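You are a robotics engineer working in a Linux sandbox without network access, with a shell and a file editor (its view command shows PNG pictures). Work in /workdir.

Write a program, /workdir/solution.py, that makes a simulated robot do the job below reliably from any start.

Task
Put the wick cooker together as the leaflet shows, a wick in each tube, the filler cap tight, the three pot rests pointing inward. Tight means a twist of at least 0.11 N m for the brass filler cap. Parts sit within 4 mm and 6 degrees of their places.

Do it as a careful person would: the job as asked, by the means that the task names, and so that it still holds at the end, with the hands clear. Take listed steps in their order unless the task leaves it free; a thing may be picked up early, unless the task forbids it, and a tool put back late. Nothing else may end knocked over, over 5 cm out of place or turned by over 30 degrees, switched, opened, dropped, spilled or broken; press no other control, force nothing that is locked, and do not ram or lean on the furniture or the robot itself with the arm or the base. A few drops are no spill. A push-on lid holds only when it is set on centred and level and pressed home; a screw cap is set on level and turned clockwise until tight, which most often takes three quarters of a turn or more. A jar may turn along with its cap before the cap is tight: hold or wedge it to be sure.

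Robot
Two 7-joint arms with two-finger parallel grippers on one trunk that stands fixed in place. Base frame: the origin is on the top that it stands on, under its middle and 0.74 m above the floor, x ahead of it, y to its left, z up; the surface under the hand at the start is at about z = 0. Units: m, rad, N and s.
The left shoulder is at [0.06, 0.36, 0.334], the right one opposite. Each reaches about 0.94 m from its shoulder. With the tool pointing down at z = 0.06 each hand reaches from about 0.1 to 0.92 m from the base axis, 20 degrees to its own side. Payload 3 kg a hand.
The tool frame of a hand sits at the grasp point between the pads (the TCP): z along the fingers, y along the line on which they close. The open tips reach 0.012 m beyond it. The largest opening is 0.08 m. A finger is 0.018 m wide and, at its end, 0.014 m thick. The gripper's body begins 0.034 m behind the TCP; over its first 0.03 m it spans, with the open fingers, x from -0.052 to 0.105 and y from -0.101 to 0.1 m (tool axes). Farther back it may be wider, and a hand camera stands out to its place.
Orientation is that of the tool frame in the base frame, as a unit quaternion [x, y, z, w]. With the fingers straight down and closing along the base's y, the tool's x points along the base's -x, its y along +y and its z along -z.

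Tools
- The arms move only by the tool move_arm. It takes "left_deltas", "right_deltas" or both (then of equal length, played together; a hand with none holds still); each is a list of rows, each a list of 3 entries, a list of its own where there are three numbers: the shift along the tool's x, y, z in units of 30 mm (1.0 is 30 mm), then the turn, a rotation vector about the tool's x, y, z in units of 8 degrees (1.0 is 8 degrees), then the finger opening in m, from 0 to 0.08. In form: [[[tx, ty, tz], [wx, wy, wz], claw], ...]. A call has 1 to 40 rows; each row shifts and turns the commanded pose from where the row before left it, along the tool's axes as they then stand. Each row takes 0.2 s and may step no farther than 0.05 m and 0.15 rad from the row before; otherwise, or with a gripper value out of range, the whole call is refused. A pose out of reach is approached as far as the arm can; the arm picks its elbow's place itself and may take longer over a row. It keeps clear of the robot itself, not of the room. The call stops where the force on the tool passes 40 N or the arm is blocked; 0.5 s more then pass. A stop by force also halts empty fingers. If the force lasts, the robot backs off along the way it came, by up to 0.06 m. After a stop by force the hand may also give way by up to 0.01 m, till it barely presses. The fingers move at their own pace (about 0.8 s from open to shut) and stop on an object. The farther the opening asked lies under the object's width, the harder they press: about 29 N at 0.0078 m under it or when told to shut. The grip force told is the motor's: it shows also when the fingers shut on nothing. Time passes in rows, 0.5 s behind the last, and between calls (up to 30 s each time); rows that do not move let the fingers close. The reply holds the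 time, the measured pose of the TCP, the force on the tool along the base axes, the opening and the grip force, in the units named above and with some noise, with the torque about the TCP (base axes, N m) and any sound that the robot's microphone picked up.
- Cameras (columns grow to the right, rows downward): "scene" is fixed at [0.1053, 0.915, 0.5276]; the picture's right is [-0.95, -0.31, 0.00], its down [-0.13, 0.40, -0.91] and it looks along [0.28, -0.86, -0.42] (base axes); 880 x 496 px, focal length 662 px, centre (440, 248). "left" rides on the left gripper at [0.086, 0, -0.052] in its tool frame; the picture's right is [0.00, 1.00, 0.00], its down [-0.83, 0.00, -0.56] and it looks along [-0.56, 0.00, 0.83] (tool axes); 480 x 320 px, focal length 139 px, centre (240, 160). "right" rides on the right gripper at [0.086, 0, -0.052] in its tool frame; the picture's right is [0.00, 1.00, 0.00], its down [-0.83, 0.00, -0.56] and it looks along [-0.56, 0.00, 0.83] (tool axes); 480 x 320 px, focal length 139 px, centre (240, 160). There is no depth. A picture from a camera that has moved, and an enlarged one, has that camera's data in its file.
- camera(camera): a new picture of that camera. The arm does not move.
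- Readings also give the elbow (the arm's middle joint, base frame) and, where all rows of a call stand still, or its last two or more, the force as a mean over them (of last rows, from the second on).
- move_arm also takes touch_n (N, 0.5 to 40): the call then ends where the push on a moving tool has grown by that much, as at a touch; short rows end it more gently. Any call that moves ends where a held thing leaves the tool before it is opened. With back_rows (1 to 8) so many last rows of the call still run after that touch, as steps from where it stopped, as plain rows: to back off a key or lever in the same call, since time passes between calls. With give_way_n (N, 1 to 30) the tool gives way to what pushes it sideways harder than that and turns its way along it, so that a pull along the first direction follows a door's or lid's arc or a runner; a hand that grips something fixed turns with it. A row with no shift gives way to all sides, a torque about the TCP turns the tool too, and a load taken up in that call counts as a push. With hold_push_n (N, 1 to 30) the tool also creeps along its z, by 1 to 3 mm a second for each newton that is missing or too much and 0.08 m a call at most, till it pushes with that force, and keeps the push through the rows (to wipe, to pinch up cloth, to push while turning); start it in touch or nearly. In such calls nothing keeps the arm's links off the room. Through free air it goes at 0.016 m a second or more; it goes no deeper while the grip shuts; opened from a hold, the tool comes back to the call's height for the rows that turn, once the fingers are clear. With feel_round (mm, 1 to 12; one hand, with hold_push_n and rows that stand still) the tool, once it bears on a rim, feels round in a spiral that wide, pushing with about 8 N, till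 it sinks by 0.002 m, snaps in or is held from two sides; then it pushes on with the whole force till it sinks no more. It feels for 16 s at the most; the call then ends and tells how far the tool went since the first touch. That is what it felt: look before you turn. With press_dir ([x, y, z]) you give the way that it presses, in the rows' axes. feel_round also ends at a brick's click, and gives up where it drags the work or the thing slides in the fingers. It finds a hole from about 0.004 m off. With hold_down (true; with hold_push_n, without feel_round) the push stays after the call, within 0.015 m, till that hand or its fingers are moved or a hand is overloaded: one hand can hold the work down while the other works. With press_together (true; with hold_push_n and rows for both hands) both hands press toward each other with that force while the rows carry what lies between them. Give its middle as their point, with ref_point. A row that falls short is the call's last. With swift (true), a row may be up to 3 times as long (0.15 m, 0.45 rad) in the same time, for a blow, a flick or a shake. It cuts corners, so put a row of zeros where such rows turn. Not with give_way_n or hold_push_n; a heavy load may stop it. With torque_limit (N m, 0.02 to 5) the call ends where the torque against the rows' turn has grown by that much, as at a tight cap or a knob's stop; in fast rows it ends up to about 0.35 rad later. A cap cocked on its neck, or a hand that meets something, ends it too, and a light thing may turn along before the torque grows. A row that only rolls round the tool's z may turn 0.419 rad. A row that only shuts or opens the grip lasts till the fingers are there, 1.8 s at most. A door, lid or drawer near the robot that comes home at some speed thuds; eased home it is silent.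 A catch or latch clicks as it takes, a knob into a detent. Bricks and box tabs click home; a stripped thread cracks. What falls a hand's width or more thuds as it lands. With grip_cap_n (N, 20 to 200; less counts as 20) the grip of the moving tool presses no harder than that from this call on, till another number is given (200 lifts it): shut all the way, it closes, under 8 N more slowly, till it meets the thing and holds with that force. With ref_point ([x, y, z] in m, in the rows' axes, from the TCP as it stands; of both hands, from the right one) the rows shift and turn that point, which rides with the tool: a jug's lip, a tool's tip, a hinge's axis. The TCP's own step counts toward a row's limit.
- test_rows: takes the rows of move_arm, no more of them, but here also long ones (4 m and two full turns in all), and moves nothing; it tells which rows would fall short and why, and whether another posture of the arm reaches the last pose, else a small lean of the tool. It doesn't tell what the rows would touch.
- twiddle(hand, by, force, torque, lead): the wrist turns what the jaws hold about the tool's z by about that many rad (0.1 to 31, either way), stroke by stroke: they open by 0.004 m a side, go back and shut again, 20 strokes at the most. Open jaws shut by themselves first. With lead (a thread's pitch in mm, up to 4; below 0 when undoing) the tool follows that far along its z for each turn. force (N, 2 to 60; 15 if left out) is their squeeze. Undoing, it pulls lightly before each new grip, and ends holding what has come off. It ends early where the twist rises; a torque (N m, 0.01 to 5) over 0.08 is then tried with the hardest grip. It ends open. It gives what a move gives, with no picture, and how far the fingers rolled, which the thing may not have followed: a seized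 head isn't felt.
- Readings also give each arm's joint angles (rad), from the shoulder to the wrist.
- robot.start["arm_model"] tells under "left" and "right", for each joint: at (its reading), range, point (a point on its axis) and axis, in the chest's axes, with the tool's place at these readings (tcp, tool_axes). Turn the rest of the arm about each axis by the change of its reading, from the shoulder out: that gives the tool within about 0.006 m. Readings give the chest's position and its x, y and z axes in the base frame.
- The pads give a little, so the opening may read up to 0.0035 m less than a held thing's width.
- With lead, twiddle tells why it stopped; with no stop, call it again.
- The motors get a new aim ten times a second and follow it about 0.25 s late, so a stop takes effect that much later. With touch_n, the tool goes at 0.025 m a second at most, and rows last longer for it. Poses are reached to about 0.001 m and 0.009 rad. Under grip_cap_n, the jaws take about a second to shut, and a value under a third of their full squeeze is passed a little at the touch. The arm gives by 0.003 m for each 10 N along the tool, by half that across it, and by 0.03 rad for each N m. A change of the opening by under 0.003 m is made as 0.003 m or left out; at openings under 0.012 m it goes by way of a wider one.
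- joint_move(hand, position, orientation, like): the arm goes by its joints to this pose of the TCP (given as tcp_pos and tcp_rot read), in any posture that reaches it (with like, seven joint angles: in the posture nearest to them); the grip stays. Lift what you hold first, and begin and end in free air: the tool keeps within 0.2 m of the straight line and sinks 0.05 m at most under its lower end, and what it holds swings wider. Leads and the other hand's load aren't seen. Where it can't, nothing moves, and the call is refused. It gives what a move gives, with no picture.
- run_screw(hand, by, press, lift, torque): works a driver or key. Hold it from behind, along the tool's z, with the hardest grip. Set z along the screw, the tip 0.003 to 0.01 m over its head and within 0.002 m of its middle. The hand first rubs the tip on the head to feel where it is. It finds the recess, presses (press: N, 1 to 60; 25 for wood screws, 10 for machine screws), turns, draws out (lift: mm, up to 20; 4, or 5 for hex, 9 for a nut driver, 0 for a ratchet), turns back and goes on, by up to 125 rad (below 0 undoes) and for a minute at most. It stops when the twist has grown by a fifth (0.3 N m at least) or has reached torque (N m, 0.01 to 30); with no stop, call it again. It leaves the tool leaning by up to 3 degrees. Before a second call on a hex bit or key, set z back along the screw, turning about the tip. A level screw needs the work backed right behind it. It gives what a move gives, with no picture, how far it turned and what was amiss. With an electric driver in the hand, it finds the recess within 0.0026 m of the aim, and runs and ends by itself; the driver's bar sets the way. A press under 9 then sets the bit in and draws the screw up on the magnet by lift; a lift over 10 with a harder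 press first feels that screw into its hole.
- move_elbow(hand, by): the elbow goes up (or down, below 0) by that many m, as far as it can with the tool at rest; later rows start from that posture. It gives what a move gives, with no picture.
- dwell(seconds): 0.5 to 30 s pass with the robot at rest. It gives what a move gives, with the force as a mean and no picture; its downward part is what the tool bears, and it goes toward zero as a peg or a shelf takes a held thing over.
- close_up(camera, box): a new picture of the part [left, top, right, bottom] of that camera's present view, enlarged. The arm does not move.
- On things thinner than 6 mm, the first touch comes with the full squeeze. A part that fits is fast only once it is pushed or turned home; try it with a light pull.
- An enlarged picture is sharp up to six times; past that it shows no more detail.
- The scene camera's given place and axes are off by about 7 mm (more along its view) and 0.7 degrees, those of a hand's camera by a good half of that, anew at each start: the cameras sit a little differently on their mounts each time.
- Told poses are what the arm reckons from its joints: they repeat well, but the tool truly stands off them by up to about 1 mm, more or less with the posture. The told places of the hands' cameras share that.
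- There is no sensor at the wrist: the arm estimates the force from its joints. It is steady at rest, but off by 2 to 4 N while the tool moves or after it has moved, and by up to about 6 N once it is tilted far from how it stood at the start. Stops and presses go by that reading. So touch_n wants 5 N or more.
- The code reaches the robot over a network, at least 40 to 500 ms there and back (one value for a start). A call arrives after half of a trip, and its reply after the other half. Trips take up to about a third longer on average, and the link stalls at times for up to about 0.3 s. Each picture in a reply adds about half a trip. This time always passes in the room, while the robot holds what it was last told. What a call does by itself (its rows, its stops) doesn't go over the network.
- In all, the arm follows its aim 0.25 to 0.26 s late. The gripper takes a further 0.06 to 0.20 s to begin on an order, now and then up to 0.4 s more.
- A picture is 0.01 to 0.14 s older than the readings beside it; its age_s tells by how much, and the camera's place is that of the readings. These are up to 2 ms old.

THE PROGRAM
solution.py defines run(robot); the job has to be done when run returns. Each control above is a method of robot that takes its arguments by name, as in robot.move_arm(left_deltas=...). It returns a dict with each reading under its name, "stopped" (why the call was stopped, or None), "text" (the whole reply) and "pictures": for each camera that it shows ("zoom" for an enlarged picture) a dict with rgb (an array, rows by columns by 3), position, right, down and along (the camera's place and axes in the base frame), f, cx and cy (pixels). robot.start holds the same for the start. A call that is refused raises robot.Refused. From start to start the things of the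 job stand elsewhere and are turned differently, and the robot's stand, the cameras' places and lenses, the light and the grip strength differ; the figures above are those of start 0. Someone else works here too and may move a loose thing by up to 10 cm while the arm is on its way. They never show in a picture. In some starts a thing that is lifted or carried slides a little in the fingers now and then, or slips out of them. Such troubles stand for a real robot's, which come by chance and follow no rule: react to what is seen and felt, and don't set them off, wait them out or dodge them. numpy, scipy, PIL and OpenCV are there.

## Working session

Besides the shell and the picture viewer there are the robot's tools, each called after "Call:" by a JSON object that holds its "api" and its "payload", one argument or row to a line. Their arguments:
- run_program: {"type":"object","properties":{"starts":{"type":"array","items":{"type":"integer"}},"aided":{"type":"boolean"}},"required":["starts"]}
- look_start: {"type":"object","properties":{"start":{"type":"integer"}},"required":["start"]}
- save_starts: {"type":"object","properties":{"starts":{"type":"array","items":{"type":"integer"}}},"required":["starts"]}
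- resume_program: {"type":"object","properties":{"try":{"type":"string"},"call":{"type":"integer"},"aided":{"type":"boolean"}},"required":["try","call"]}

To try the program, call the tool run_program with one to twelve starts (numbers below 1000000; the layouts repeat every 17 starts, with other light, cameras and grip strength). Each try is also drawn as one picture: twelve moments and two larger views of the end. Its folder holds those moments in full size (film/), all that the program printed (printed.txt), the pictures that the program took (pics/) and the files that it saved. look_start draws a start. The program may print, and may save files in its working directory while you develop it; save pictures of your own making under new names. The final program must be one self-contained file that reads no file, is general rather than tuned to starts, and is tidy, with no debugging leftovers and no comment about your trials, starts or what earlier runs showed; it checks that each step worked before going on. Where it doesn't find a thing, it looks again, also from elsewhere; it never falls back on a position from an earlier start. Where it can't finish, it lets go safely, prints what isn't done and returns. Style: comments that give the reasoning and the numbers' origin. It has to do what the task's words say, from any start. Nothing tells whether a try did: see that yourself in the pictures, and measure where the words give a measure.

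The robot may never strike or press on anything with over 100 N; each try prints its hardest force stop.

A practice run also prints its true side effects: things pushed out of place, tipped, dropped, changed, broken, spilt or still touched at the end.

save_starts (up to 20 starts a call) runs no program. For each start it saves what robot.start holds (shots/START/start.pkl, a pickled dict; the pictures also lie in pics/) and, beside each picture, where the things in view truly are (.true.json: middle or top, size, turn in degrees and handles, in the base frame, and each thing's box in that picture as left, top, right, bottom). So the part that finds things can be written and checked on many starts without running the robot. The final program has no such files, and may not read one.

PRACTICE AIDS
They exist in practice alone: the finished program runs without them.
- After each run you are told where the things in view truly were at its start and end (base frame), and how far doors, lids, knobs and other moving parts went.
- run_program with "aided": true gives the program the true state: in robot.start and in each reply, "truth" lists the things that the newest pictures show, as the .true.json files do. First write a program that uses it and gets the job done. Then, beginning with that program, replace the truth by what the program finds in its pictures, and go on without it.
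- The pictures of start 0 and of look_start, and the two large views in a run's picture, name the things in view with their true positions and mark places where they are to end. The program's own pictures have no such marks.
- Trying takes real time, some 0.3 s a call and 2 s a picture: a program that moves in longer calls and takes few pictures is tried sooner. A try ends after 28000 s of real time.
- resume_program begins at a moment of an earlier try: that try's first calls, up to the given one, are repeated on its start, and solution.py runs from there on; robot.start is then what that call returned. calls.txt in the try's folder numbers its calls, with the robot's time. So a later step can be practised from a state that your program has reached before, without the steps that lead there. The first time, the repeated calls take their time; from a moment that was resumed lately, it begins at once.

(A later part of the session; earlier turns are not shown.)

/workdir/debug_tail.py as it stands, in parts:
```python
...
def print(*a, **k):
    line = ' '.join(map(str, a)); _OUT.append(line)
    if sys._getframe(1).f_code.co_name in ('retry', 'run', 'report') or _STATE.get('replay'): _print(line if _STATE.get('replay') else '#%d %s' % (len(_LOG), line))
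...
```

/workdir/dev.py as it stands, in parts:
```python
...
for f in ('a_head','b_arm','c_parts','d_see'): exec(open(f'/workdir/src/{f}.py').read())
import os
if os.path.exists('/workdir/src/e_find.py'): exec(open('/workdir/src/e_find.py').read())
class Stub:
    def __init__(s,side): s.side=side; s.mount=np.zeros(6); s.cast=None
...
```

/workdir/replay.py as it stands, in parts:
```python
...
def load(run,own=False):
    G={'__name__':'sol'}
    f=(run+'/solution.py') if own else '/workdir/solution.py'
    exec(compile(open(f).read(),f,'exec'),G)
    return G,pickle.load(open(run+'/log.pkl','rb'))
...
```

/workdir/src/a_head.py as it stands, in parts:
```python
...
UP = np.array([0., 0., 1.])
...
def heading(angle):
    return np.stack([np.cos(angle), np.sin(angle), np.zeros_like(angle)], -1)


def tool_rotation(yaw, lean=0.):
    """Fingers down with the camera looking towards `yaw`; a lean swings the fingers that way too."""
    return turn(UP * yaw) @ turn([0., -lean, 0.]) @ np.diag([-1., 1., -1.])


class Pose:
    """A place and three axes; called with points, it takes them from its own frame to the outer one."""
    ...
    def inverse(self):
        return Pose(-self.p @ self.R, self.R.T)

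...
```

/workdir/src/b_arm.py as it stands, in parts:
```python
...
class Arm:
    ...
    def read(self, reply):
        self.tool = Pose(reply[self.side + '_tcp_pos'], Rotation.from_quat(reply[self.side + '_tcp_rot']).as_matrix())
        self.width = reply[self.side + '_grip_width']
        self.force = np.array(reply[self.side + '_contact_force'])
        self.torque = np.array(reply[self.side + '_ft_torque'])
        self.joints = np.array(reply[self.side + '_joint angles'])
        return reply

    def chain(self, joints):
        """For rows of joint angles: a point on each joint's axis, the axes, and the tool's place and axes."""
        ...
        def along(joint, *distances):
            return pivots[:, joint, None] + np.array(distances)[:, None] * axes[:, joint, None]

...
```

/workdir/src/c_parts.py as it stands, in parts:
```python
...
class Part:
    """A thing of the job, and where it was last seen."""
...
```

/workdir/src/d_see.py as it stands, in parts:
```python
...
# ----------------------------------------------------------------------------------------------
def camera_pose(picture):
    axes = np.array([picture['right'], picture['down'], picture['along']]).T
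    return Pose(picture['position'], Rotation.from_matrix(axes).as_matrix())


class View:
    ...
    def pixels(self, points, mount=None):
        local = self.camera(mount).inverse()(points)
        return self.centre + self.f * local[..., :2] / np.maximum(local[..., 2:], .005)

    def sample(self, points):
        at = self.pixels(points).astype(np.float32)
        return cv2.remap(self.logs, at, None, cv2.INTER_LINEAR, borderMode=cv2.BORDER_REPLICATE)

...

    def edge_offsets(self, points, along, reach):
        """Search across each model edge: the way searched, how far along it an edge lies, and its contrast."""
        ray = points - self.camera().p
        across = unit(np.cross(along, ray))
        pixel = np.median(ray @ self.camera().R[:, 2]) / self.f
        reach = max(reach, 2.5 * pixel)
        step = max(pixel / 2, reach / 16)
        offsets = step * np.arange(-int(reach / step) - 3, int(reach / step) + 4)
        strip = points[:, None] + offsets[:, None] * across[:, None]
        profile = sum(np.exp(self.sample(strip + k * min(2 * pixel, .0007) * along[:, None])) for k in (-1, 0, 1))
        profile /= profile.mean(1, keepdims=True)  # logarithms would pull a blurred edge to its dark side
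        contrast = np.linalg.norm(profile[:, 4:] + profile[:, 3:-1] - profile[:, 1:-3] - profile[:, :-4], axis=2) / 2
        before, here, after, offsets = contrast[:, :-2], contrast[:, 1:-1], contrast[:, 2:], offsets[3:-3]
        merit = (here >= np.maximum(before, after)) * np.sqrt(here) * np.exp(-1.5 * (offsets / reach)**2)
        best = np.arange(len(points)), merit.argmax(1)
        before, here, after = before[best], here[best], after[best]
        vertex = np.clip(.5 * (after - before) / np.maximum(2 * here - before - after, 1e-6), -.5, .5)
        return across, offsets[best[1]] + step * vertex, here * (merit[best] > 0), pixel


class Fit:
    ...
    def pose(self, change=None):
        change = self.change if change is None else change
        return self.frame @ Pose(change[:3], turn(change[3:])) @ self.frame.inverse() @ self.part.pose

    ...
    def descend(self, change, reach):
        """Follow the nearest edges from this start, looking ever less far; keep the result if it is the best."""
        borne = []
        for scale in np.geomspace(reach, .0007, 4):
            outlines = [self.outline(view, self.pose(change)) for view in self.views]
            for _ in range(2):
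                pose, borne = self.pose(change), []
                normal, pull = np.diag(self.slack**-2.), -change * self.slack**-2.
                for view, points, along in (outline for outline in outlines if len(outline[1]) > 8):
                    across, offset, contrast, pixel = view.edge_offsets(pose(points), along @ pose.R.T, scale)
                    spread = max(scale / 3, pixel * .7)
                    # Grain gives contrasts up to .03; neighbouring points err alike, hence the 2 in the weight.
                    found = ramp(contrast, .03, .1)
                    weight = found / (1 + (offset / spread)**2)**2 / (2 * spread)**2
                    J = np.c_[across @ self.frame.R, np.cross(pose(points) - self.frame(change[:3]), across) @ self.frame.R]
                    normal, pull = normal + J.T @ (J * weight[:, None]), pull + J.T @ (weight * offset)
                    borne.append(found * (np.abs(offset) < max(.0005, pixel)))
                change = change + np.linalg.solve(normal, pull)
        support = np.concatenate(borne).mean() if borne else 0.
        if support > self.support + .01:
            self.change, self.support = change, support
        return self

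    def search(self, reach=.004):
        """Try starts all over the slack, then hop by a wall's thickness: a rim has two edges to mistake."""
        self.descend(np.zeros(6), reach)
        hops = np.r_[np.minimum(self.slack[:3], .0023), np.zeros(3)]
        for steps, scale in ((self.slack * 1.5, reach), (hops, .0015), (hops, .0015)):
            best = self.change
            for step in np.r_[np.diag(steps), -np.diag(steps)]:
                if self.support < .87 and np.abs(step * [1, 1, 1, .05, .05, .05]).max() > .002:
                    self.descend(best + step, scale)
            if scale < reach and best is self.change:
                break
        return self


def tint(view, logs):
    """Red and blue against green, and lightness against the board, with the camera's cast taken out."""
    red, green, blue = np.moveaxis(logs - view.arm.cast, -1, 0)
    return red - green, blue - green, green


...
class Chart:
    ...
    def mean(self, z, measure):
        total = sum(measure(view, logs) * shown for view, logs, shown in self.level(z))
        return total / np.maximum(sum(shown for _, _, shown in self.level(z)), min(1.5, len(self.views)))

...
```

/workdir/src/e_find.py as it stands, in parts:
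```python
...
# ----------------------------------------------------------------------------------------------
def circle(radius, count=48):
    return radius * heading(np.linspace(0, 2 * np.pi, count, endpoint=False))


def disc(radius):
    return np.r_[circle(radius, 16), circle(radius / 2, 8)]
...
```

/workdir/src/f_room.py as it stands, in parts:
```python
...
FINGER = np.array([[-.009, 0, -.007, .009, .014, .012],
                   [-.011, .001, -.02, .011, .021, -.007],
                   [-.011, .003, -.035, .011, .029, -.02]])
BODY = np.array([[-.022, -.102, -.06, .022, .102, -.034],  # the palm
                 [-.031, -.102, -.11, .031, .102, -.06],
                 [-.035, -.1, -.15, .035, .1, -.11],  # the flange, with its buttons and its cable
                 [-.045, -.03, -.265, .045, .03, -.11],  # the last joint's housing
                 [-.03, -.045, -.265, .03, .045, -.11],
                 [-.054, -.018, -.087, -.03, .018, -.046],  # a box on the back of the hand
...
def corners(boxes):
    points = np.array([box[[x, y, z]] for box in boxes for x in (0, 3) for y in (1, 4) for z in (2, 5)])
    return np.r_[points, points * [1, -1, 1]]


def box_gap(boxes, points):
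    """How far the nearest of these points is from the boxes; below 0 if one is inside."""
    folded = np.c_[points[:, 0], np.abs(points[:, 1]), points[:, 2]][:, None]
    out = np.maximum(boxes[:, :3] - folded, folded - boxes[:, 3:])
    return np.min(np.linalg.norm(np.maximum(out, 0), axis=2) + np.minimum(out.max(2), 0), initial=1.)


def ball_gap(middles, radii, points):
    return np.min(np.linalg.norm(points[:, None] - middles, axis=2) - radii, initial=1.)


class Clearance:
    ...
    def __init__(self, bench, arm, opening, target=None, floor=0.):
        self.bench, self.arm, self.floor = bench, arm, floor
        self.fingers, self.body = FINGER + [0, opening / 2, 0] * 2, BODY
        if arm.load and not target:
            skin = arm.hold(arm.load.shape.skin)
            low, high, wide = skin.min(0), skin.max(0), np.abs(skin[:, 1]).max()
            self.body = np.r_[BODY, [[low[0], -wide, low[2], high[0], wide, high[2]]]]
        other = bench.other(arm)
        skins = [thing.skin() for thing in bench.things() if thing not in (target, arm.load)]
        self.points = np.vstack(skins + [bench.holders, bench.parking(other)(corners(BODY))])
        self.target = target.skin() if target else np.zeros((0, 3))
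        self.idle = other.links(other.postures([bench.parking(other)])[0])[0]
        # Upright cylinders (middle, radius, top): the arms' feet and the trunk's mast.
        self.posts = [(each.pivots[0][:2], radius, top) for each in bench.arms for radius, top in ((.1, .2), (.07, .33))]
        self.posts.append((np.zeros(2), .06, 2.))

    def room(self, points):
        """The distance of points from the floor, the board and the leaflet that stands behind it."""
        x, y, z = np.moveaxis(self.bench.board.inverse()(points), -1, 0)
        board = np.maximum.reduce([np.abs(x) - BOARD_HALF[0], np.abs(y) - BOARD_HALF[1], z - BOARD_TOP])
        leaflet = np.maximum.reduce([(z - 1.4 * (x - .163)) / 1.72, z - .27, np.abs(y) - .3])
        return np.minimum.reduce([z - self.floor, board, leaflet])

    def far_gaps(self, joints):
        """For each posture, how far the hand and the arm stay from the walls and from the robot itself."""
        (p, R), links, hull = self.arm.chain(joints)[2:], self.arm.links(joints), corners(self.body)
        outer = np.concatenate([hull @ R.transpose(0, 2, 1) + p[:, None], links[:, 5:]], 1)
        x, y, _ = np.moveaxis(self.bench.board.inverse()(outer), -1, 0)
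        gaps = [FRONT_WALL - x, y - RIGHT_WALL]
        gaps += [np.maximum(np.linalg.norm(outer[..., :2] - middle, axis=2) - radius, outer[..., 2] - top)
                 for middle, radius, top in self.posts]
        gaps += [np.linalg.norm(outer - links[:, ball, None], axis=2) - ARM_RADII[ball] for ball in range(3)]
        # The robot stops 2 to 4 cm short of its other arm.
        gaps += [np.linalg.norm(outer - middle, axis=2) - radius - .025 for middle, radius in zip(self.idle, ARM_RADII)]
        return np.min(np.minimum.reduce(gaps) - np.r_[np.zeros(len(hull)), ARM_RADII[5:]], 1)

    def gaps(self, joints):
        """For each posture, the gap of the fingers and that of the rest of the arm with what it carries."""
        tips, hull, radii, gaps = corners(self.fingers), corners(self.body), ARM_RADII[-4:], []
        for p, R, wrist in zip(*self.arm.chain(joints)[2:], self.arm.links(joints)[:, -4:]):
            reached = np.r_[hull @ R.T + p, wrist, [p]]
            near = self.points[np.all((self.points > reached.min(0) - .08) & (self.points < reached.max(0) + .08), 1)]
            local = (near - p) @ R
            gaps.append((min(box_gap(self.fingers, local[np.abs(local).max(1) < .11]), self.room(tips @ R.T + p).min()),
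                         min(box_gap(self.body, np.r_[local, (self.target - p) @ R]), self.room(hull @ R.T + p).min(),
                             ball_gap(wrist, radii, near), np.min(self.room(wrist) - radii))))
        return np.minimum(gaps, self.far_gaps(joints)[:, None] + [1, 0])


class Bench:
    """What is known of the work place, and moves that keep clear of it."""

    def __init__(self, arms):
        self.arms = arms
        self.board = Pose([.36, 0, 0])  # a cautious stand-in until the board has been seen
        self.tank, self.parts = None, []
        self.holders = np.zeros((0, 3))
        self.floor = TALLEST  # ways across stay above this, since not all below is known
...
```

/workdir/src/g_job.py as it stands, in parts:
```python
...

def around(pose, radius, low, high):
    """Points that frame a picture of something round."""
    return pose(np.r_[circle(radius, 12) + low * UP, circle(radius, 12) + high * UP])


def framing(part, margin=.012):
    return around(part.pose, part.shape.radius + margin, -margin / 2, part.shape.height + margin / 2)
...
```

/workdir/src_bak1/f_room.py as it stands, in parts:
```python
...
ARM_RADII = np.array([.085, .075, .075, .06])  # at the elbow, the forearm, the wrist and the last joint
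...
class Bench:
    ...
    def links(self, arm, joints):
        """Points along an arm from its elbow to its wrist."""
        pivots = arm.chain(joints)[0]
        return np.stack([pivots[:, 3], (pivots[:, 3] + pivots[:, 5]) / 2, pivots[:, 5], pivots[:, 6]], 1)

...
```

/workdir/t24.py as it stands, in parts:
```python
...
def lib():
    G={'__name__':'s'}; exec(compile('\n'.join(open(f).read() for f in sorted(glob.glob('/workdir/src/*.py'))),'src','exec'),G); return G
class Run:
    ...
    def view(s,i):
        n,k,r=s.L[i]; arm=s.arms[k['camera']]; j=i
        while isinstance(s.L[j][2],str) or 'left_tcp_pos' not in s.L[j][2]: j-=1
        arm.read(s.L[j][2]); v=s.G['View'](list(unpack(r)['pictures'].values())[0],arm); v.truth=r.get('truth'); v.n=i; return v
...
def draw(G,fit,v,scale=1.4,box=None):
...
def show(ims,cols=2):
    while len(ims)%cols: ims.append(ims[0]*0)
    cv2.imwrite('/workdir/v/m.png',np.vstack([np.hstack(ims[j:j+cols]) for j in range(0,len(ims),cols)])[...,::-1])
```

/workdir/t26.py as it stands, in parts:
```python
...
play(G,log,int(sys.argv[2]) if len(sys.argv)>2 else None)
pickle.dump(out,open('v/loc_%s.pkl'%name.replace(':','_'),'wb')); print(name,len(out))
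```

```bash
cd /workdir && cat src/g_job.py | tail -n +271; cat debug_tail.py build.py
```

```text
            self.failures.append((arm.side, pose))
            raise

    # Handling ---------------------------------------------------------------------------------
    def confirm(self, part, views):
        """Measure a loose part again. If the newest view does not bear it out, it has been moved."""
        things, before = self.bench.things(), part.pose
        fit = locate(part, views, things, self.bench.ground, .003)
        part.pose = fit.pose()
        if part.kind != 'rest':  # keep the grip's side, whatever turn about its axis the fit gave the part
            part.pose = Pose(part.pose.p, before.R @ turn(swing(before.R.T @ fit.pose().R[:, 2])))
        newest = Fit(part, views[-1:], [.001] * 3 + [.02] * 3, others=things).descend(np.zeros(6), .0015)
        if min(fit.support, newest.support) < SEEN:
            self.forget(part)
            raise Trouble('the %s is not where it was' % HANDLING[part.kind].name)

    def pick(self, part, step):
        bench, how = self.bench, step.how
        arm, grasp = self.plan(part, step, self.arms)
        views = bench.look(arm, framing(part), .13 + part.shape.radius, 1, part, [grasp(arm.eye.p)])
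        if views:
            self.confirm(part, views)
            arm, grasp = self.plan(part, step, [arm])
        grip = part.pose.inverse() @ grasp
        above = (how.depth + .015) * part.pose.R[:, 2]
        arm.set_jaw(how.opening)
        with self.attempt(arm, grasp):
            bench.travel(arm, grasp.shifted(above))
        views.append(arm.picture(framing(part)))
        self.confirm(part, views)
        grasp = part.pose @ grip
        arm.go(grasp.shifted(above))
        try:
            if arm.probe(grasp) > .003:
                self.failures.append((arm.side, grasp))
                self.forget(part)
                raise Trouble('the fingers met something on the way to the %s' % how.name)
            self.confirm(part, views + [arm.picture(framing(part))])
            if abs(arm.set_jaw(0) - how.width) > .0016:
                self.forget(part)
                raise Trouble('the jaws read %.4f m on the %s' % (arm.width, how.name))
        except Trouble:
            arm.set_jaw(how.opening)
            arm.go(arm.aim.shifted(above), .01)
            raise
        arm.load, arm.hold = part, self.centred(arm.tool.inverse() @ part.pose, grip.inverse())
        arm.source = grasp
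        arm.go(arm.aim.shifted(.04 * UP), .008)
        return arm

    @staticmethod
    def centred(hold, planned):
        """Closing pads move a part to the middle between them and set it square to their faces."""
        anchor = planned.inverse().p
        spin = rotvec_of(hold.R @ planned.R.T)[1]
        R = turn([0, spin, 0]) @ planned.R
        return Pose(hold(anchor) * [1, 0, 1] - R @ anchor, R)

    def check_load(self, arm):
        part = arm.load
        if abs(arm.width - HANDLING[part.kind].width) > .002:
            part.pose, arm.load = arm.tool @ arm.hold, None
            self.forget(part)
            raise Trouble('the %s slipped out of the fingers' % HANDLING[part.kind].name)

    def measure_over_seat(self, arm, seat):
        """See how the part now sits in the fingers and where the tank is, both with the same camera."""
        bench, part = self.bench, arm.load
        self.check_load(arm)
        part.pose = arm.tool @ arm.hold
        # Between the pads a part can sag or swing, but it hardly moves sideways.
        jaws = arm.tool.R[:, 1]
        level = unit(np.cross(jaws, UP))
        frame = Pose(arm.tool.p, np.c_[level, jaws, np.cross(level, jaws)])
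        views = [arm.picture(framing(part, .008))]
        if part.kind in ('wick', 'rest'):  # the far end of a long part tells most about its swing
            views.append(arm.picture(around(part.pose, .02, -.02, .02)))
        fit = Fit(part, views, [.0003, .0003, .003, .015, .06, .02], frame, bench.things()).search(.003)
        if fit.support < SEEN:
            raise Trouble('the %s cannot be made out in the fingers' % HANDLING[part.kind].name)
        arm.hold = arm.tool.inverse() @ fit.pose()
        views = [arm.picture(framing(bench.tank, .004))]
        if part.kind in ('cap', 'wick', 'rest'):
            views.append(arm.picture(around(bench.tank.pose @ seat, .03, 0, HANDLING[part.kind].entry)))
        self.see_tank(views)

    def place(self, arm, step):
        bench, part, how = self.bench, arm.load, step.how
        bench.take_turn(arm)
        pose, _ = self.at_seat(arm, step, arm.hold.inverse())
        if not pose:
            raise Trouble('the seat of the %s cannot be reached' % how.name)
        seat = Pose(step.seat.p, (bench.tank.pose.inverse() @ pose @ arm.hold).R)

        def over_seat(height):
            return bench.tank.pose @ seat.shifted(height * UP) @ arm.hold.inverse()

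        def line_up(height):
            for _ in range(3):
                self.measure_over_seat(arm, seat)
                mend = arm.aim.inverse() @ over_seat(height)
                arm.go(over_seat(height), .005)
                if np.linalg.norm(mend.p) < .003 and np.linalg.norm(rotvec_of(mend.R)) < .03:
                    return

        high, low = self.clear_height(step), how.entry + .01
        bench.travel(arm, over_seat(high))
        line_up(high)
        if high > low + .03:
            arm.go(over_seat(low), .005, touch_n=10.)
            line_up(low)
        short = arm.probe(over_seat(how.drop))
        self.check_load(arm)
        if short > .003 and part.shape.height < .08 or short > .003 and step.kind == 'rest':
            arm.feel_round()
            short = arm.probe(arm.aim.shifted((over_seat(how.drop).p - arm.aim.p) * UP))
            self.check_load(arm)
        if short > .003:
            arm.go(arm.aim.shifted((over_seat(low).p - arm.aim.p) * UP), .008)
            raise Trouble('the %s stopped %.0f mm short of its seat' % (how.name, 1000 * short))
        arm.set_jaw(how.release)
        arm.load, step.part, part.seat, part.pose = None, part, seat, bench.tank.pose @ seat
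        arm.go(arm.aim.shifted((how.depth + .025) * UP), .008)

    def sits_right(self, part, views):
        """The task allows 4 mm and 6 degrees; a little of that is kept for the error of the measurement."""
        fit = Fit(part, views, [.001, .001, .003, .03, .03, .03], others=self.bench.things()).search(.003)
        off = part.pose.inverse() @ fit.pose()
        middle = part.shape.height / 2 * UP
        return fit.support > SEEN and np.linalg.norm(off(middle) - middle) < .0035 and off.R[2, 2] > np.cos(np.radians(5.5))

    def check_seated(self, step, arm):
        """Look from where the hand is, and in doubt from elsewhere. A part that sits wrong counts as loose."""
        bench, part = self.bench, step.part
        if self.sits_right(part, [arm.picture(framing(part))]):
            return
        retry(3, self.find_tank)
        views = bench.look(arm, framing(part, .025), .14 + part.shape.radius, 3, part)
        if not self.sits_right(part, views):
            step.part, step.done, part.seat = None, False, None
            self.confirm(part, views)
            raise Trouble('the %s does not sit in its place' % step.how.name)

    def plan_strokes(self, cap):
        """The arm, the grip on the cap and the widest stroke for which the turning hand clears everything."""
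        # The palm sweeps over the tubes, so the cap is taken near its top.
        grips = [Pose((cap.shape.height + .004) * UP, tool_rotation(yaw)) for yaw in -np.radians(np.arange(0, 360, 10))]
        options = []
        for arm in self.arms:
            joints, room = arm.postures([cap.pose @ grip.shifted((CAP_TIGHT - CAP_LOOSE) * UP) for grip in grips])
            free = (room > .1) & (Clearance(self.bench, arm, CAP_JAWS, cap).gaps(joints).min(1) > .001)
            free &= np.abs(joints[:, 6] - arm.limits[6].mean()) < 2  # near the wrist's limits twiddle takes other ways
            for first in range(len(grips)):
                # 10 degrees are kept before a stroke, and 30 behind it for twiddle's trial of the torque.
                stroke = min(np.radians(10 * (np.argmin(np.roll(free, 1 - first)) - 5)), 2)
                merit = stroke + min(room[first], .4) - .1 * abs(joints[first, 6] - .3)
                options.append((merit, stroke, arm, grips[first]))
        _, stroke, arm, grip = max(options, key=lambda option: option[0])
        if stroke < .15:
            raise Trouble('there is no room to turn the filler cap')
        return arm, grip, stroke

    def tighten(self, cap):
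        """Turn the cap till the torque has been reached twice running, and see that it has sunk home."""
        bench = self.bench
        arm, grip, stroke = self.plan_strokes(cap)
        bench.take_turn(arm)
        arm.set_jaw(CAP_JAWS)
        bench.travel(arm, cap.pose @ grip.shifted(.03 * UP))
        self.see_tank([arm.picture(framing(bench.tank))])
        arm.go(cap.pose @ grip.shifted(.03 * UP))
        if arm.probe(cap.pose @ grip) > .003:
            raise Trouble('the fingers met something on the way to the filler cap')
        turned = proofs = 0
        while proofs < 2 and turned < 20:  # the thread has two turns
            sunk = min(turned / (4 * np.pi), 1) * (CAP_LOOSE - CAP_TIGHT)
            arm.go(cap.pose @ grip.shifted(-sunk * UP))
            rolled, tight = arm.twiddle(stroke, CAP_TORQUE)
            turned, proofs = turned + rolled, proofs + 1 if tight else 0
        arm.go(arm.aim.shifted(.04 * UP), .008)
        cap.seat = Pose(NECK + CAP_TIGHT * UP, cap.seat.R)
        bench.move_tank(bench.tank.pose)
        views = bench.look(arm, framing(cap, .05), .16, 2, cap)
        self.see_tank(views)
        fit = Fit(cap, views, [.0005, .0005, .002, .02, .02, 0], others=bench.things()).search(.003)
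        if proofs < 2 or fit.support < SEEN or fit.change[2] > (CAP_LOOSE - CAP_TIGHT) / 2:
            raise Trouble('the filler cap is not screwed home')

    def mount(self, step):
        """Do a step, from wherever the last attempt left off."""
        arm = next((arm for arm in self.arms if arm.load), None)
        if arm:
            arm.go(arm.aim)
            self.check_load(arm)
        if not step.part:
            arm = arm or self.pick(self.choose(step), step)
            self.place(arm, step)
            self.check_seated(step, arm)
        if step.kind == 'cap':
            self.tighten(step.part)
        step.done = True


def run(robot):
    job = Job(robot)
    try:
        job.get_ready()
        for step in job.steps:
            retry(6, job.mount, step)
        print('The cooker is put together.')
    except Trouble as trouble:
        print('Not done: %s.' % trouble)
    for arm in job.arms:
        with suppress(Trouble):
            job.bench.park(arm)


# ---- development only -------------------------------------------------------------------------
import pickle, time, traceback, sys
np.set_printoptions(suppress=True, linewidth=200, precision=4)
_OUT, _print = [], print
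def print(*a, **k):
    line = ' '.join(map(str, a)); _OUT.append(line)
    if sys._getframe(1).f_code.co_name in ('retry', 'run', 'report') or _STATE.get('replay'): _print(line if _STATE.get('replay') else '#%d %s' % (len(_LOG), line))
_LOG, _STATE = [], {'truth': None, 't': 0, 'n': 0, 'pic': 0}
_NAME = {'cap': 'filler cap', 'spreader': 'spreader', 'wick': 'cotton wick', 'rest': 'pot rest', 'narrow': 'narrow', 'wide': 'wide', 'shield': 'shield', 'tank': 'tank', 'board': 'board'}
def _pack(r):
    r = dict(r)
    r['pictures'] = {k: dict(p, rgb=cv2.imencode('.png', p['rgb'])[1]) for k, p in (r.get('pictures') or {}).items()}
    return r
class _Recorder:
    def __init__(s, robot):
        s.robot, s.start, s.Refused = robot, robot.start, robot.Refused
        _LOG.append(('start', {}, _pack(robot.start)))
    def __getattr__(s, name):
        def call(**kw):
            try: r = getattr(s.robot, name)(**kw)
            except s.Refused as e:
                _LOG.append((name, kw, str(e))); print('   REFUSED', name, str(e)[:200]); raise
            _LOG.append((name, kw, _pack(r))); _STATE['t'] = r.get('time_s', _STATE['t']); _STATE['n'] += 1
            if r.get('pictures'): _STATE['truth'] = r.get('truth'); _STATE['pic'] = len(_LOG) - 1
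            if r.get('stopped'): print('   STOP', len(_LOG) - 1, name, r['stopped'])
            if 'sound' in r or 'heard' in r['text'] or 'thud' in r['text']: print('   SOUND', len(_LOG) - 1, r.get('sound'), r['text'][-150:].replace('\n', ' '))
            return r
        return call
def _mm(v): return '[' + ' '.join('%.1f' % (1000 * x) for x in v) + ']'
def _versus(kind, pose):
    ts = [t for t in _STATE['truth'] or [] if _NAME[kind] in t['name']]
    if not ts: return ''
    mid = pose([.017, 0, .064] if kind == 'rest' else [0, 0, SHAPES[kind].height / 2])
    t = min(ts, key=lambda t: np.linalg.norm(t['centre'] - mid))
    return 'err %s true tilt %s' % (_mm(mid - t['centre']), t['tilt'])
def _wrap(owner, name, after=None, before=None):
    f = getattr(owner, name)
    def g(*a, **k):
        if before: before(*a, **k)
        r = f(*a, **k)
        if after: after(r, *a, **k)
        return r
    setattr(owner, name, g)
def _fit(r, self, *a, **k):
    who = sys._getframe(2).f_code.co_name
    if who in ('search',): return
    P = self.pose()
    print('    fit #%d %s %s n%d sup %.2f d %s %s tilt %.1f %s' % (_STATE['pic'], who, self.part.kind, len(self.views), self.support, _mm(self.change[:3]), np.degrees(self.change[3:]).round(1), np.degrees(np.arccos(min(P.R[2, 2], 1))), _versus(self.part.kind, P)))
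_wrap(Fit, 'search', _fit); _wrap(Fit, 'descend', _fit)
_wrap(Job, 'mount', before=lambda s, k, *a: print('== %s  call %d t %.0f cpu %.0f' % (k.kind, len(_LOG), _STATE['t'], time.process_time())))
_wrap(Job, 'add', before=lambda s, p: print('  found', p.kind, p.pose.p))
_wrap(Job, 'scan', before=lambda s, m, *a: print('  scan', m))
_wrap(Job, 'plan', lambda r, s, p, *a: print('  plan', r[0].side, r[1].p, 'lean %.0f yaw %.0f' % (np.degrees(np.arcsin(-r[1].R[2, 0])), np.degrees(np.arctan2(-r[1].R[0, 1], r[1].R[1, 1])))))
_wrap(Job, 'pick', lambda r, s, p, *a: print('  picked call %d w %.4f' % (len(_LOG), r.width)))
_wrap(Job, 'calibrate', lambda r, s, a: print('  mount', a.side, _mm(a.mount[:3]), np.degrees(a.mount[3:]).round(2)))
_run = run
def run(robot):
    _STATE['replay'] = robot.__class__.__name__ == 'Replayer'
    try: _run(_Recorder(robot))
    except Exception: print(traceback.format_exc())
    print('calls %d t %.0f cpu %.0f' % (len(_LOG), _STATE['t'], time.process_time()))
    if not _STATE['replay']:
        pickle.dump(_LOG, open('log.pkl', 'wb')); open('debug.txt', 'w').write('\n'.join(_OUT) + '\n')
import glob,sys
parts=[open(f).read().strip('\n') for f in sorted(glob.glob('/workdir/src/*.py'))]
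text='\n\n\n'.join(parts)+'\n'
if 'final' not in sys.argv: text+=open('/workdir/debug_tail.py').read()
open('/workdir/solution.py','w').write(text)
print(len(text.splitlines()),'lines')
```

```bash
cd /workdir && cp -r src src_bak3 && python - <<'E'
import re
p='src/f_room.py'; s=open(p).read()
s=s.replace('''        self.fingers, self.body = FINGER + [0, opening / 2, 0] * 2, BODY
        if arm.load and not target:
            skin = arm.hold(arm.load.shape.skin)
            low, high, wide = skin.min(0), skin.max(0), np.abs(skin[:, 1]).max()
            self.body = np.r_[BODY, [[low[0], -wide, low[2], high[0], wide, high[2]]]]
''','''        self.fingers, self.hull = FINGER + [0, opening / 2, 0] * 2, corners(BODY)
        self.load = arm.load.shape if arm.load and not target else None
        if self.load:
            self.hull = np.r_[self.hull, around(arm.hold, self.load.radius, 0, self.load.height)]
''')
s=s.replace('''        (p, R), links, hull = self.arm.chain(joints)[2:], self.arm.links(joints), corners(self.body)
        outer = np.concatenate([hull @ R.transpose(0, 2, 1) + p[:, None], links[:, 5:]], 1)
''','''        (p, R), links = self.arm.chain(joints)[2:], self.arm.links(joints)
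        outer = np.concatenate([self.hull @ R.transpose(0, 2, 1) + p[:, None], links[:, 5:]], 1)
''')
s=s.replace('np.r_[np.zeros(len(hull)), ARM_RADII[5:]], 1)','np.r_[np.zeros(len(self.hull)), ARM_RADII[5:]], 1)')
old=s[s.index('    def gaps(self, joints):'):s.index('class Bench:')]
new='''    def load_gap(self, points):
        """How far these points of the tool's frame are from a cylinder round what the hand carries."""
        if not self.load:
            return 1.
        x, y, z = self.arm.hold.inverse()(points).T
        return np.min(np.maximum.reduce([np.hypot(x, y) - self.load.radius, -z, z - self.load.height]), initial=1.)

    def gaps(self, joints):
        """For each posture, the gap of the fingers and that of the rest of the arm with what it carries."""
        tips, radii, gaps = corners(self.fingers), ARM_RADII[-4:], []
        for p, R, wrist in zip(*self.arm.chain(joints)[2:], self.arm.links(joints)[:, -4:]):
            hull = self.hull @ R.T + p
            reached = np.r_[hull, wrist, [p]]
            near = self.points[np.all((self.points > reached.min(0) - .08) & (self.points < reached.max(0) + .08), 1)]
            local = (near - p) @ R
            gaps.append((min(box_gap(self.fingers, local[np.abs(local).max(1) < .11]), self.room(tips @ R.T + p).min()),
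                         min(box_gap(BODY, np.r_[local, (self.target - p) @ R]), self.load_gap(local),
                             self.room(hull).min(), ball_gap(wrist, radii, near), np.min(self.room(wrist) - radii))))
        return np.minimum(gaps, self.far_gaps(joints)[:, None] + [1, 0])


'''
s=s.replace(old,new)
open(p,'w').write(s)
# move circle/around to geometry
p='src/e_find.py'; s=open(p).read()
c='''def circle(radius, count=48):
    return radius * heading(np.linspace(0, 2 * np.pi, count, endpoint=False))


'''
s=s.replace(c,''); open(p,'w').write(s)
p='src/g_job.py'; s=open(p).read()
a='''def around(pose, radius, low, high):
    """Points that frame a picture of something round."""
    return pose(np.r_[circle(radius, 12) + low * UP, circle(radius, 12) + high * UP])


'''
s=s.replace(a,''); open(p,'w').write(s)
p='src/a_head.py'; s=open(p).read()
s=s.replace('def tool_rotation(',c+a.replace('Points that frame a picture of something round.','Points on the two rims of a cylinder.')+'def tool_rotation(')
open(p,'w').write(s)
E
cat t27.py; cat t24.py; python build.py; time python t27.py narrow,wide,shield 2>&1 | tail -20
```

```text
"""python t27.py kinds: rerun captured locate calls with the current library"""
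from t24 import *
import time
G=lib(); Pose,Part=G['Pose'],G['Part']; kinds=sys.argv[1].split(','); only=sys.argv[2] if len(sys.argv)>2 else ''
NAME={'cap':'filler cap','spreader':'spreader','wick':'cotton wick','rest':'pot rest','narrow':'narrow','wide':'wide','shield':'shield'}
rows=[]; t0=time.time()
for f in sorted(glob.glob('v/loc_*%s*.pkl'%only)):
    name=f[6:-4].replace('_',':'); r=Run(G,name)
    for c in pickle.load(open(f,'rb')):
        if c['kind'] not in kinds: continue
        views=[r.view(i) for i in c['views']]; board=Pose(*c['board'])
        ground=lambda p: .008*np.all(np.abs(board.inverse()(p)[:2])<[.15,.36])
        fit=G['locate'](Part(c['kind'],Pose(*c['pose'])),views,[Part(k,Pose(p,R)) for k,p,R in c['others']],ground,*([.003] if c['who']=='confirm' else []))
        P=fit.pose(); mid=P([.017,0,.064] if c['kind']=='rest' else [0,0,G['SHAPES'][c['kind']].height/2])
        ts=[t for i in c['views'] for t in r.true(i,NAME[c['kind']])]
        t=min(ts,key=lambda t:np.linalg.norm(t['centre']-mid)) if ts else dict(centre=np.zeros(3),tilt=0)
        e=1000*(mid-t['centre']); tilt=np.degrees(np.arccos(min(P.R[2,2],1))); rows.append((c['kind'],np.linalg.norm(e),fit.support,abs(tilt-t['tilt'])))
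        if np.linalg.norm(e)>2.2 or abs(tilt-t['tilt'])>2.5 or fit.support<.65: print(name,c['views'],c['who'],c['kind'],'sup %.2f'%fit.support,'err',e.round(1),'tilt %.0f/%s'%(tilt,t['tilt']))
for k in kinds:
    a=np.array([r[1:] for r in rows if r[0]==k]); good=(a[:,0]<3)&(a[:,2]<3)
    print(k,len(a),'good',good.sum(),'err %.2f'%a[good,0].mean(),'sup good',np.percentile(a[good,1],[0,10,50]),'bad',np.sort(a[~good,1])[::-1][:8])
print('%.0fs'%(time.time()-t0))
"""offline access to recorded views with the current library: helpers"""
import sys,pickle,glob,re,cv2,numpy as np
from replay import unpack
np.set_printoptions(suppress=True,precision=2,linewidth=200)
def lib():
    G={'__name__':'s'}; exec(compile('\n'.join(open(f).read() for f in sorted(glob.glob('/workdir/src/*.py'))),'src','exec'),G); return G
class Run:
    def __init__(s,G,name):
        s.G=G; s.dir=glob.glob('/workdir/runs/'+name.replace(':','_start'))[0]; s.L=pickle.load(open(s.dir+'/log.pkl','rb'))
        class R: start=unpack(s.L[0][2])
        s.arms={side:G['Arm'](R,side) for side in('left','right')}
        s.debug=open(s.dir+'/debug.txt').read()
        for side,a,b in re.findall(r'mount (\w+) \[(.*?)\] \[(.*?)\]',s.debug):
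            s.arms[side].mount=np.r_[np.array(a.split(),float)/1000,np.radians(np.array(b.split(),float))]
        for i in range(1,12):
            n,k,r=s.L[i]
            if n=='camera':
                try: s.arms[k['camera']].cast=G['colour_cast'](s.view(i))
                except Exception: pass
    def view(s,i):
        n,k,r=s.L[i]; arm=s.arms[k['camera']]; j=i
        while isinstance(s.L[j][2],str) or 'left_tcp_pos' not in s.L[j][2]: j-=1
        arm.read(s.L[j][2]); v=s.G['View'](list(unpack(r)['pictures'].values())[0],arm); v.truth=r.get('truth'); v.n=i; return v
    def true(s,i,name):
        return [t for t in s.L[i][2].get('truth') or [] if name in t['name']]
def draw(G,fit,v,scale=1.4,box=None):
    im=np.clip(np.exp(v.logs)-6,0,255).astype(np.uint8); o=np.zeros(2)
    if box is not None: im=im[box[1]:box[3],box[0]:box[2]]; o=np.array(box[:2])
    k=480*scale/im.shape[1]; im=cv2.resize(im,(int(480*scale),int(320*scale)),interpolation=cv2.INTER_CUBIC).copy(); pose=fit.pose()
    _,P,A=fit.outline(v,pose)
    if len(P):
        across,off,con,pix=v.edge_offsets(pose(P),A@pose.R.T,.0007)
        for (u,w),f,c in zip((v.pixels(pose(P))-o+.5)*k-.5,off,con):
            cv2.circle(im,(int(u*16),int(w*16)),14,(255,0,255) if c>.06 and abs(f)<max(.0005,pix) else (255,0,0),-1,cv2.LINE_AA,4)
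    im=im[::-1,::-1].copy(); cv2.putText(im,'%d %s %.2f'%(v.n,fit.part.kind,fit.support),(3,14),0,.5,(255,255,0),1); return im
def show(ims,cols=2):
    while len(ims)%cols: ims.append(ims[0]*0)
    cv2.imwrite('/workdir/v/m.png',np.vstack([np.hstack(ims[j:j+cols]) for j in range(0,len(ims),cols)])[...,::-1])
1592 lines
031:2 [56, 58, 61] scan wide sup 0.84 err [-1.4  1.6 -1.7] tilt 5/5
032:3 [55, 58, 61] scan narrow sup 0.52 err [-5.6  4.8 -4.6] tilt 0/10
032:3 [262] confirm narrow sup 0.67 err [-5.7  3.3 -5.2] tilt 2/10
032:3 [267, 270, 274] scan narrow sup 0.48 err [-5.8  3.5 -4.5] tilt 0/10
032:3 [276, 279, 282] scan narrow sup 0.47 err [-5.4  3.3 -4.6] tilt 0/10
032:3 [288] confirm narrow sup 0.58 err [-8.5  4.2 -4.6] tilt 0/10
032:3 [288, 292] confirm narrow sup 0.52 err [-1.4  0.8 -1.3] tilt 11/10
032:3 [300, 303, 307] scan narrow sup 0.50 err [-5.6  3.4 -4.6] tilt 0/10
032:3 [309, 312, 315] scan narrow sup 0.46 err [-5.5  3.4 -4.6] tilt 0/10
narrow 29 good 22 err 1.00 sup good [0.52 0.77 0.9 ] bad [0.67 0.58 0.52 0.5  0.48 0.47 0.46]
wide 22 good 22 err 0.95 sup good [0.82 0.84 0.9 ] bad []
shield 12 good 12 err 0.92 sup good [0.71 0.73 0.81] bad []
43s
real	0m43.894s
user	0m43.579s
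sys	0m0.165s
```

```bash
cd /workdir && python - <<'E'
p='src/d_see.py'; s=open(p).read()
s=s.replace('''    def edge_offsets(self, points, along, reach):
        """Search across each model edge: the way searched, how far along it an edge lies, and its contrast."""
''','''    def edge_offsets(self, points, along, reach, perforated=False):
        """Search across each model edge: the way searched, how far along it an edge lies, and its contrast."""
''')
s=s.replace('''        profile = sum(np.exp(self.sample(strip + k * min(2 * pixel, .0007) * along[:, None])) for k in (-1, 0, 1))
''','''        if perforated:  # the median over 6 mm of the edge wipes out a sleeve's holes
            profile = np.exp(np.median([self.sample(strip + k * .001 * along[:, None]) for k in range(-3, 4)], 0))
        else:
            profile = sum(np.exp(self.sample(strip + k * min(2 * pixel, .0007) * along[:, None])) for k in (-1, 0, 1))
''')
s=s.replace("view.edge_offsets(pose(points), along @ pose.R.T, scale)","view.edge_offsets(pose(points), along @ pose.R.T, scale, self.part.kind in ('narrow','wide','shield') and scale > MED)")
s=s.replace('''            if scale < reach and best is self.change:
                break
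        return self
''','''            if scale < reach and best is self.change:
                break
        for step in np.random.default_rng(0).normal(size=(HOPS, 6)) * self.slack:
            if self.support < .75:
                self.descend(step, reach)
        return self
''')
s=s.replace("def camera_pose(","import os\nMED, HOPS = float(os.environ.get('MED',0)), int(os.environ.get('HOPS',0))\ndef camera_pose(")
open(p,'w').write(s)
E
(MED=0 HOPS=0 python t27.py narrow,wide,shield | tail -4 > /tmp/a1; MED=1 HOPS=16 python t27.py narrow,wide,shield | tail -4 > /tmp/a2) & (MED=0 HOPS=16 python t27.py narrow,wide,shield |tail -4 > /tmp/a3;  MED=.001 HOPS=16 python t27.py narrow,wide,shield |tail -4 > /tmp/a4); wait; tail /tmp/a[1-4]
```

```text
==> /tmp/a1 <==
narrow 29 good 22 err 0.99 sup good [0.51 0.75 0.91] bad [0.57 0.55 0.54 0.54 0.53 0.49 0.47]
wide 22 good 22 err 0.98 sup good [0.82 0.85 0.9 ] bad []
shield 12 good 12 err 0.93 sup good [0.72 0.74 0.82] bad []
65s

==> /tmp/a2 <==
narrow 29 good 27 err 1.03 sup good [0.52 0.64 0.88] bad [0.67 0.58]
wide 22 good 22 err 0.95 sup good [0.82 0.84 0.9 ] bad []
shield 12 good 12 err 0.94 sup good [0.71 0.75 0.81] bad []
60s

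==> /tmp/a3 <==
narrow 29 good 27 err 1.02 sup good [0.51 0.65 0.87] bad [0.56 0.54]
wide 22 good 22 err 0.98 sup good [0.82 0.85 0.9 ] bad []
shield 12 good 12 err 0.94 sup good [0.72 0.74 0.82] bad []
95s

==> /tmp/a4 <==
narrow 29 good 27 err 1.03 sup good [0.53 0.64 0.88] bad [0.68 0.68]
wide 22 good 22 err 0.96 sup good [0.82 0.84 0.9 ] bad []
shield 12 good 12 err 0.92 sup good [0.71 0.74 0.82] bad []
91s
```

```bash
cd /workdir && cp src_bak3/d_see.py src/d_see.py && python - <<'E'
p='src/d_see.py'; s=open(p).read()
s=s.replace('''            if scale < reach and best is self.change:
                break
        return self
''','''            if scale < reach and best is self.change:
                break
        for change in np.random.default_rng(0).normal(size=(16, 6)) * self.slack:  # for a part that is off in several ways
            if self.support < .75:
                self.descend(change, reach)
        return self
''')
open(p,'w').write(s)
E
cat > t28.py <<'E'
from t24 import *
G=lib(); Pose,Part=G['Pose'],G['Part']
name=sys.argv[1]; r=Run(G,name); ims=[]
for c in pickle.load(open('v/loc_%s.pkl'%name.replace(':','_'),'rb')):
    if c['kind']!=sys.argv[2]: continue
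    views=[r.view(i) for i in c['views']]; board=Pose(*c['board'])
    ground=lambda p: .008*np.all(np.abs(board.inverse()(p)[:2])<[.15,.36])
    fit=G['locate'](Part(c['kind'],Pose(*c['pose'])),views,[Part(k,Pose(p,R)) for k,p,R in c['others']],ground,*([.003] if c['who']=='confirm' else []))
    print(c['views'],c['who'],round(fit.support,2),fit.pose().p*1000,np.degrees(np.arccos(fit.pose().R[2,2])))
    if str(c['views'][-1]) in sys.argv[3:]:
        for v in views:
            px=v.pixels(fit.pose()(fit.part.shape.skin)); m=px.mean(0); h=max(np.ptp(px,axis=0)/[3,2])*.7
            box=np.clip(np.r_[m-h*np.array([3,2]),m+h*np.array([3,2])],0,[480,320,480,320]).astype(int)
            ims.append(draw(G,fit,v,1.,box))
show(ims,3)
E
python t28.py 032:3 narrow 61 292 315
```

```text
[55, 58, 61] scan 0.79 [209.3  374.54   5.7 ] 9.73831537784434
[262] confirm 0.67 [199.05 380.98  -0.45] 2.090747826658181
[267, 270, 274] scan 0.68 [208.74 374.56   6.12] 8.063672966819938
[276, 279, 282] scan 0.58 [208.65 373.95   6.18] 8.230351001803038
[288] confirm 0.58 [195.46 383.23   0.11] 0.0
[288, 292] confirm 0.52 [210.27 378.64   4.19] 10.543969751808575
[300, 303, 307] scan 0.67 [208.75 374.61   6.05] 7.9509273154562745
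[309, 312, 315] scan 0.61 [208.67 373.94   6.38] 8.41682398358539
[317, 320, 323] scan 0.88 [209.25 373.94   4.8 ] 9.8651230048394
[329] confirm 0.99 [209.09 374.78   5.62] 9.407671240949583
[329, 336] confirm 0.95 [209.18 374.77   5.79] 9.418217577106189
[329, 336, 339] confirm 0.93 [209.16 374.79   5.82] 9.406813584466889
```

View /workdir/v/m.png

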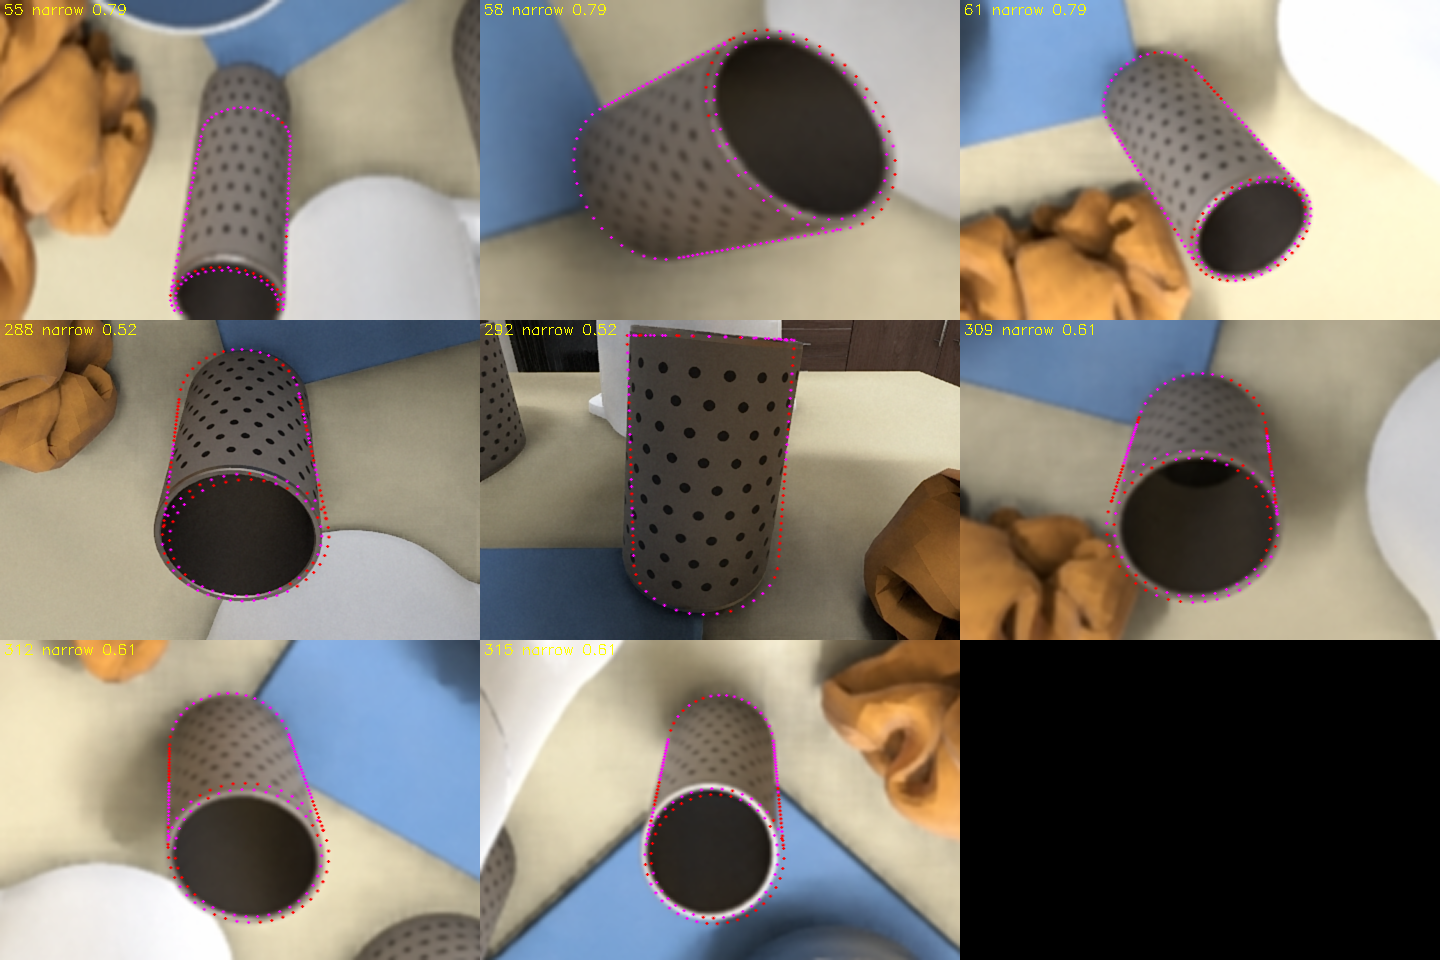

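```bash
cd /workdir && python - <<'E'
p='src/d_see.py'; s=open(p).read()
old=s[s.index('    def search(self, reach=.004):'):s.index('def tint(')]
new='''    def search(self, reach=.004):
        """Try starts all over the slack, then hop by a wall's thickness: a rim has two edges to mistake."""
        def hop(steps, reach, enough):
            best = self.change
            for step in steps:
                if self.support < enough and np.abs(step * [1, 1, 1, .05, .05, .05]).max() > .002:
                    self.descend(best + step, reach)
            return best is not self.change

        axes, wall = np.r_[np.eye(6), -np.eye(6)], np.r_[np.minimum(self.slack[:3], .0023), np.zeros(3)]
        self.descend(np.zeros(6), reach)
        hop(1.5 * axes * self.slack, reach, .87)
        hop(np.random.default_rng(0).normal(size=(16, 6)) * self.slack - self.change, reach, .75)
        while hop(axes * wall, .0015, .87):
            pass
        return self


'''
s=s.replace(old,new); open(p,'w').write(s)
E
python t27.py narrow,wide,shield > /tmp/a1 & python t27.py wick,cap,spreader,rest 032 > /tmp/a2; wait; cat /tmp/a1 /tmp/a2
```

```text
031:2 [56, 58, 61] scan wide sup 0.84 err [-1.4  1.6 -1.7] tilt 5/5
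032:3 [262] confirm narrow sup 0.67 err [-5.7  3.3 -5.2] tilt 2/10
032:3 [288] confirm narrow sup 0.58 err [-8.5  4.2 -4.6] tilt 0/10
032:3 [288, 292] confirm narrow sup 0.52 err [-1.4  0.8 -1.3] tilt 11/10
narrow 29 good 27 err 0.96 sup good [0.52 0.78 0.89] bad [0.67 0.58]
wide 22 good 22 err 0.95 sup good [0.82 0.84 0.9 ] bad []
shield 12 good 12 err 0.92 sup good [0.71 0.73 0.81] bad []
60s
032:5 [45, 48, 50] scan rest sup 0.62 err [ 0.6  0.8 -0.4] tilt 1/1
032:5 [45, 48, 50] scan rest sup 0.64 err [-0.8  0.4  0. ] tilt 1/1
032:5 [45, 48, 50] scan rest sup 0.35 err [-1.1  1.6 -0.5] tilt 1/1
032:5 [45, 48, 50] scan rest sup 0.38 err [ 0.1 -0.6 -0.2] tilt 1/1
032:5 [45, 48, 50] scan rest sup 0.38 err [-3.3  0.1 -0.1] tilt 1/1
032:5 [65, 68, 70] scan rest sup 0.59 err [-0.1  1.5 -0.2] tilt 1/1
032:5 [65, 68, 70] scan rest sup 0.67 err [-0.3  2.3 -0.3] tilt 2/1
032:5 [65, 68, 70] scan rest sup 0.34 err [-0.5  1.  -0.2] tilt 1/1
032:5 [65, 68, 70] scan rest sup 0.34 err [ 0.2  2.6 -0.1] tilt 1/1
032:5 [75, 78, 80] scan rest sup 0.41 err [-137.6  360.3    0.2] tilt 1/1
032:5 [82, 85, 88] scan rest sup 0.44 err [-188.1  486.5    0.1] tilt 1/1
032:5 [94, 96, 99] scan rest sup 0.67 err [-4.5 -7.6  0. ] tilt 1/1
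032:5 [94, 96, 99] scan rest sup 0.74 err [-1.5  1.9 -0.4] tilt 1/1
032:5 [192] confirm wick sup 0.73 err [5.5 1.1 0.2] tilt 0/0
032:6 [45, 48, 50] scan cap sup 0.81 err [ 0.7 -2.2  0.2] tilt 0/0
032:6 [45, 48, 50] scan rest sup 0.61 err [ 2.3 -1.5 -0.3] tilt 2/1
032:6 [154] confirm wick sup 0.79 err [4.4 0.3 0.2] tilt 0/0
032:6 [242, 246] confirm wick sup 0.64 err [0.3 0.1 0.2] tilt 0/0
wick 69 good 67 err 0.80 sup good [0.64 0.69 0.74] bad [0.79 0.73]
cap 12 good 12 err 0.98 sup good [0.79 0.82 0.95] bad []
spreader 3 good 3 err 0.89 sup good [0.84 0.85 0.89] bad []
rest 20 good 16 err 1.48 sup good [0.34 0.35 0.65] bad [0.67 0.44 0.41 0.38]
113s
```

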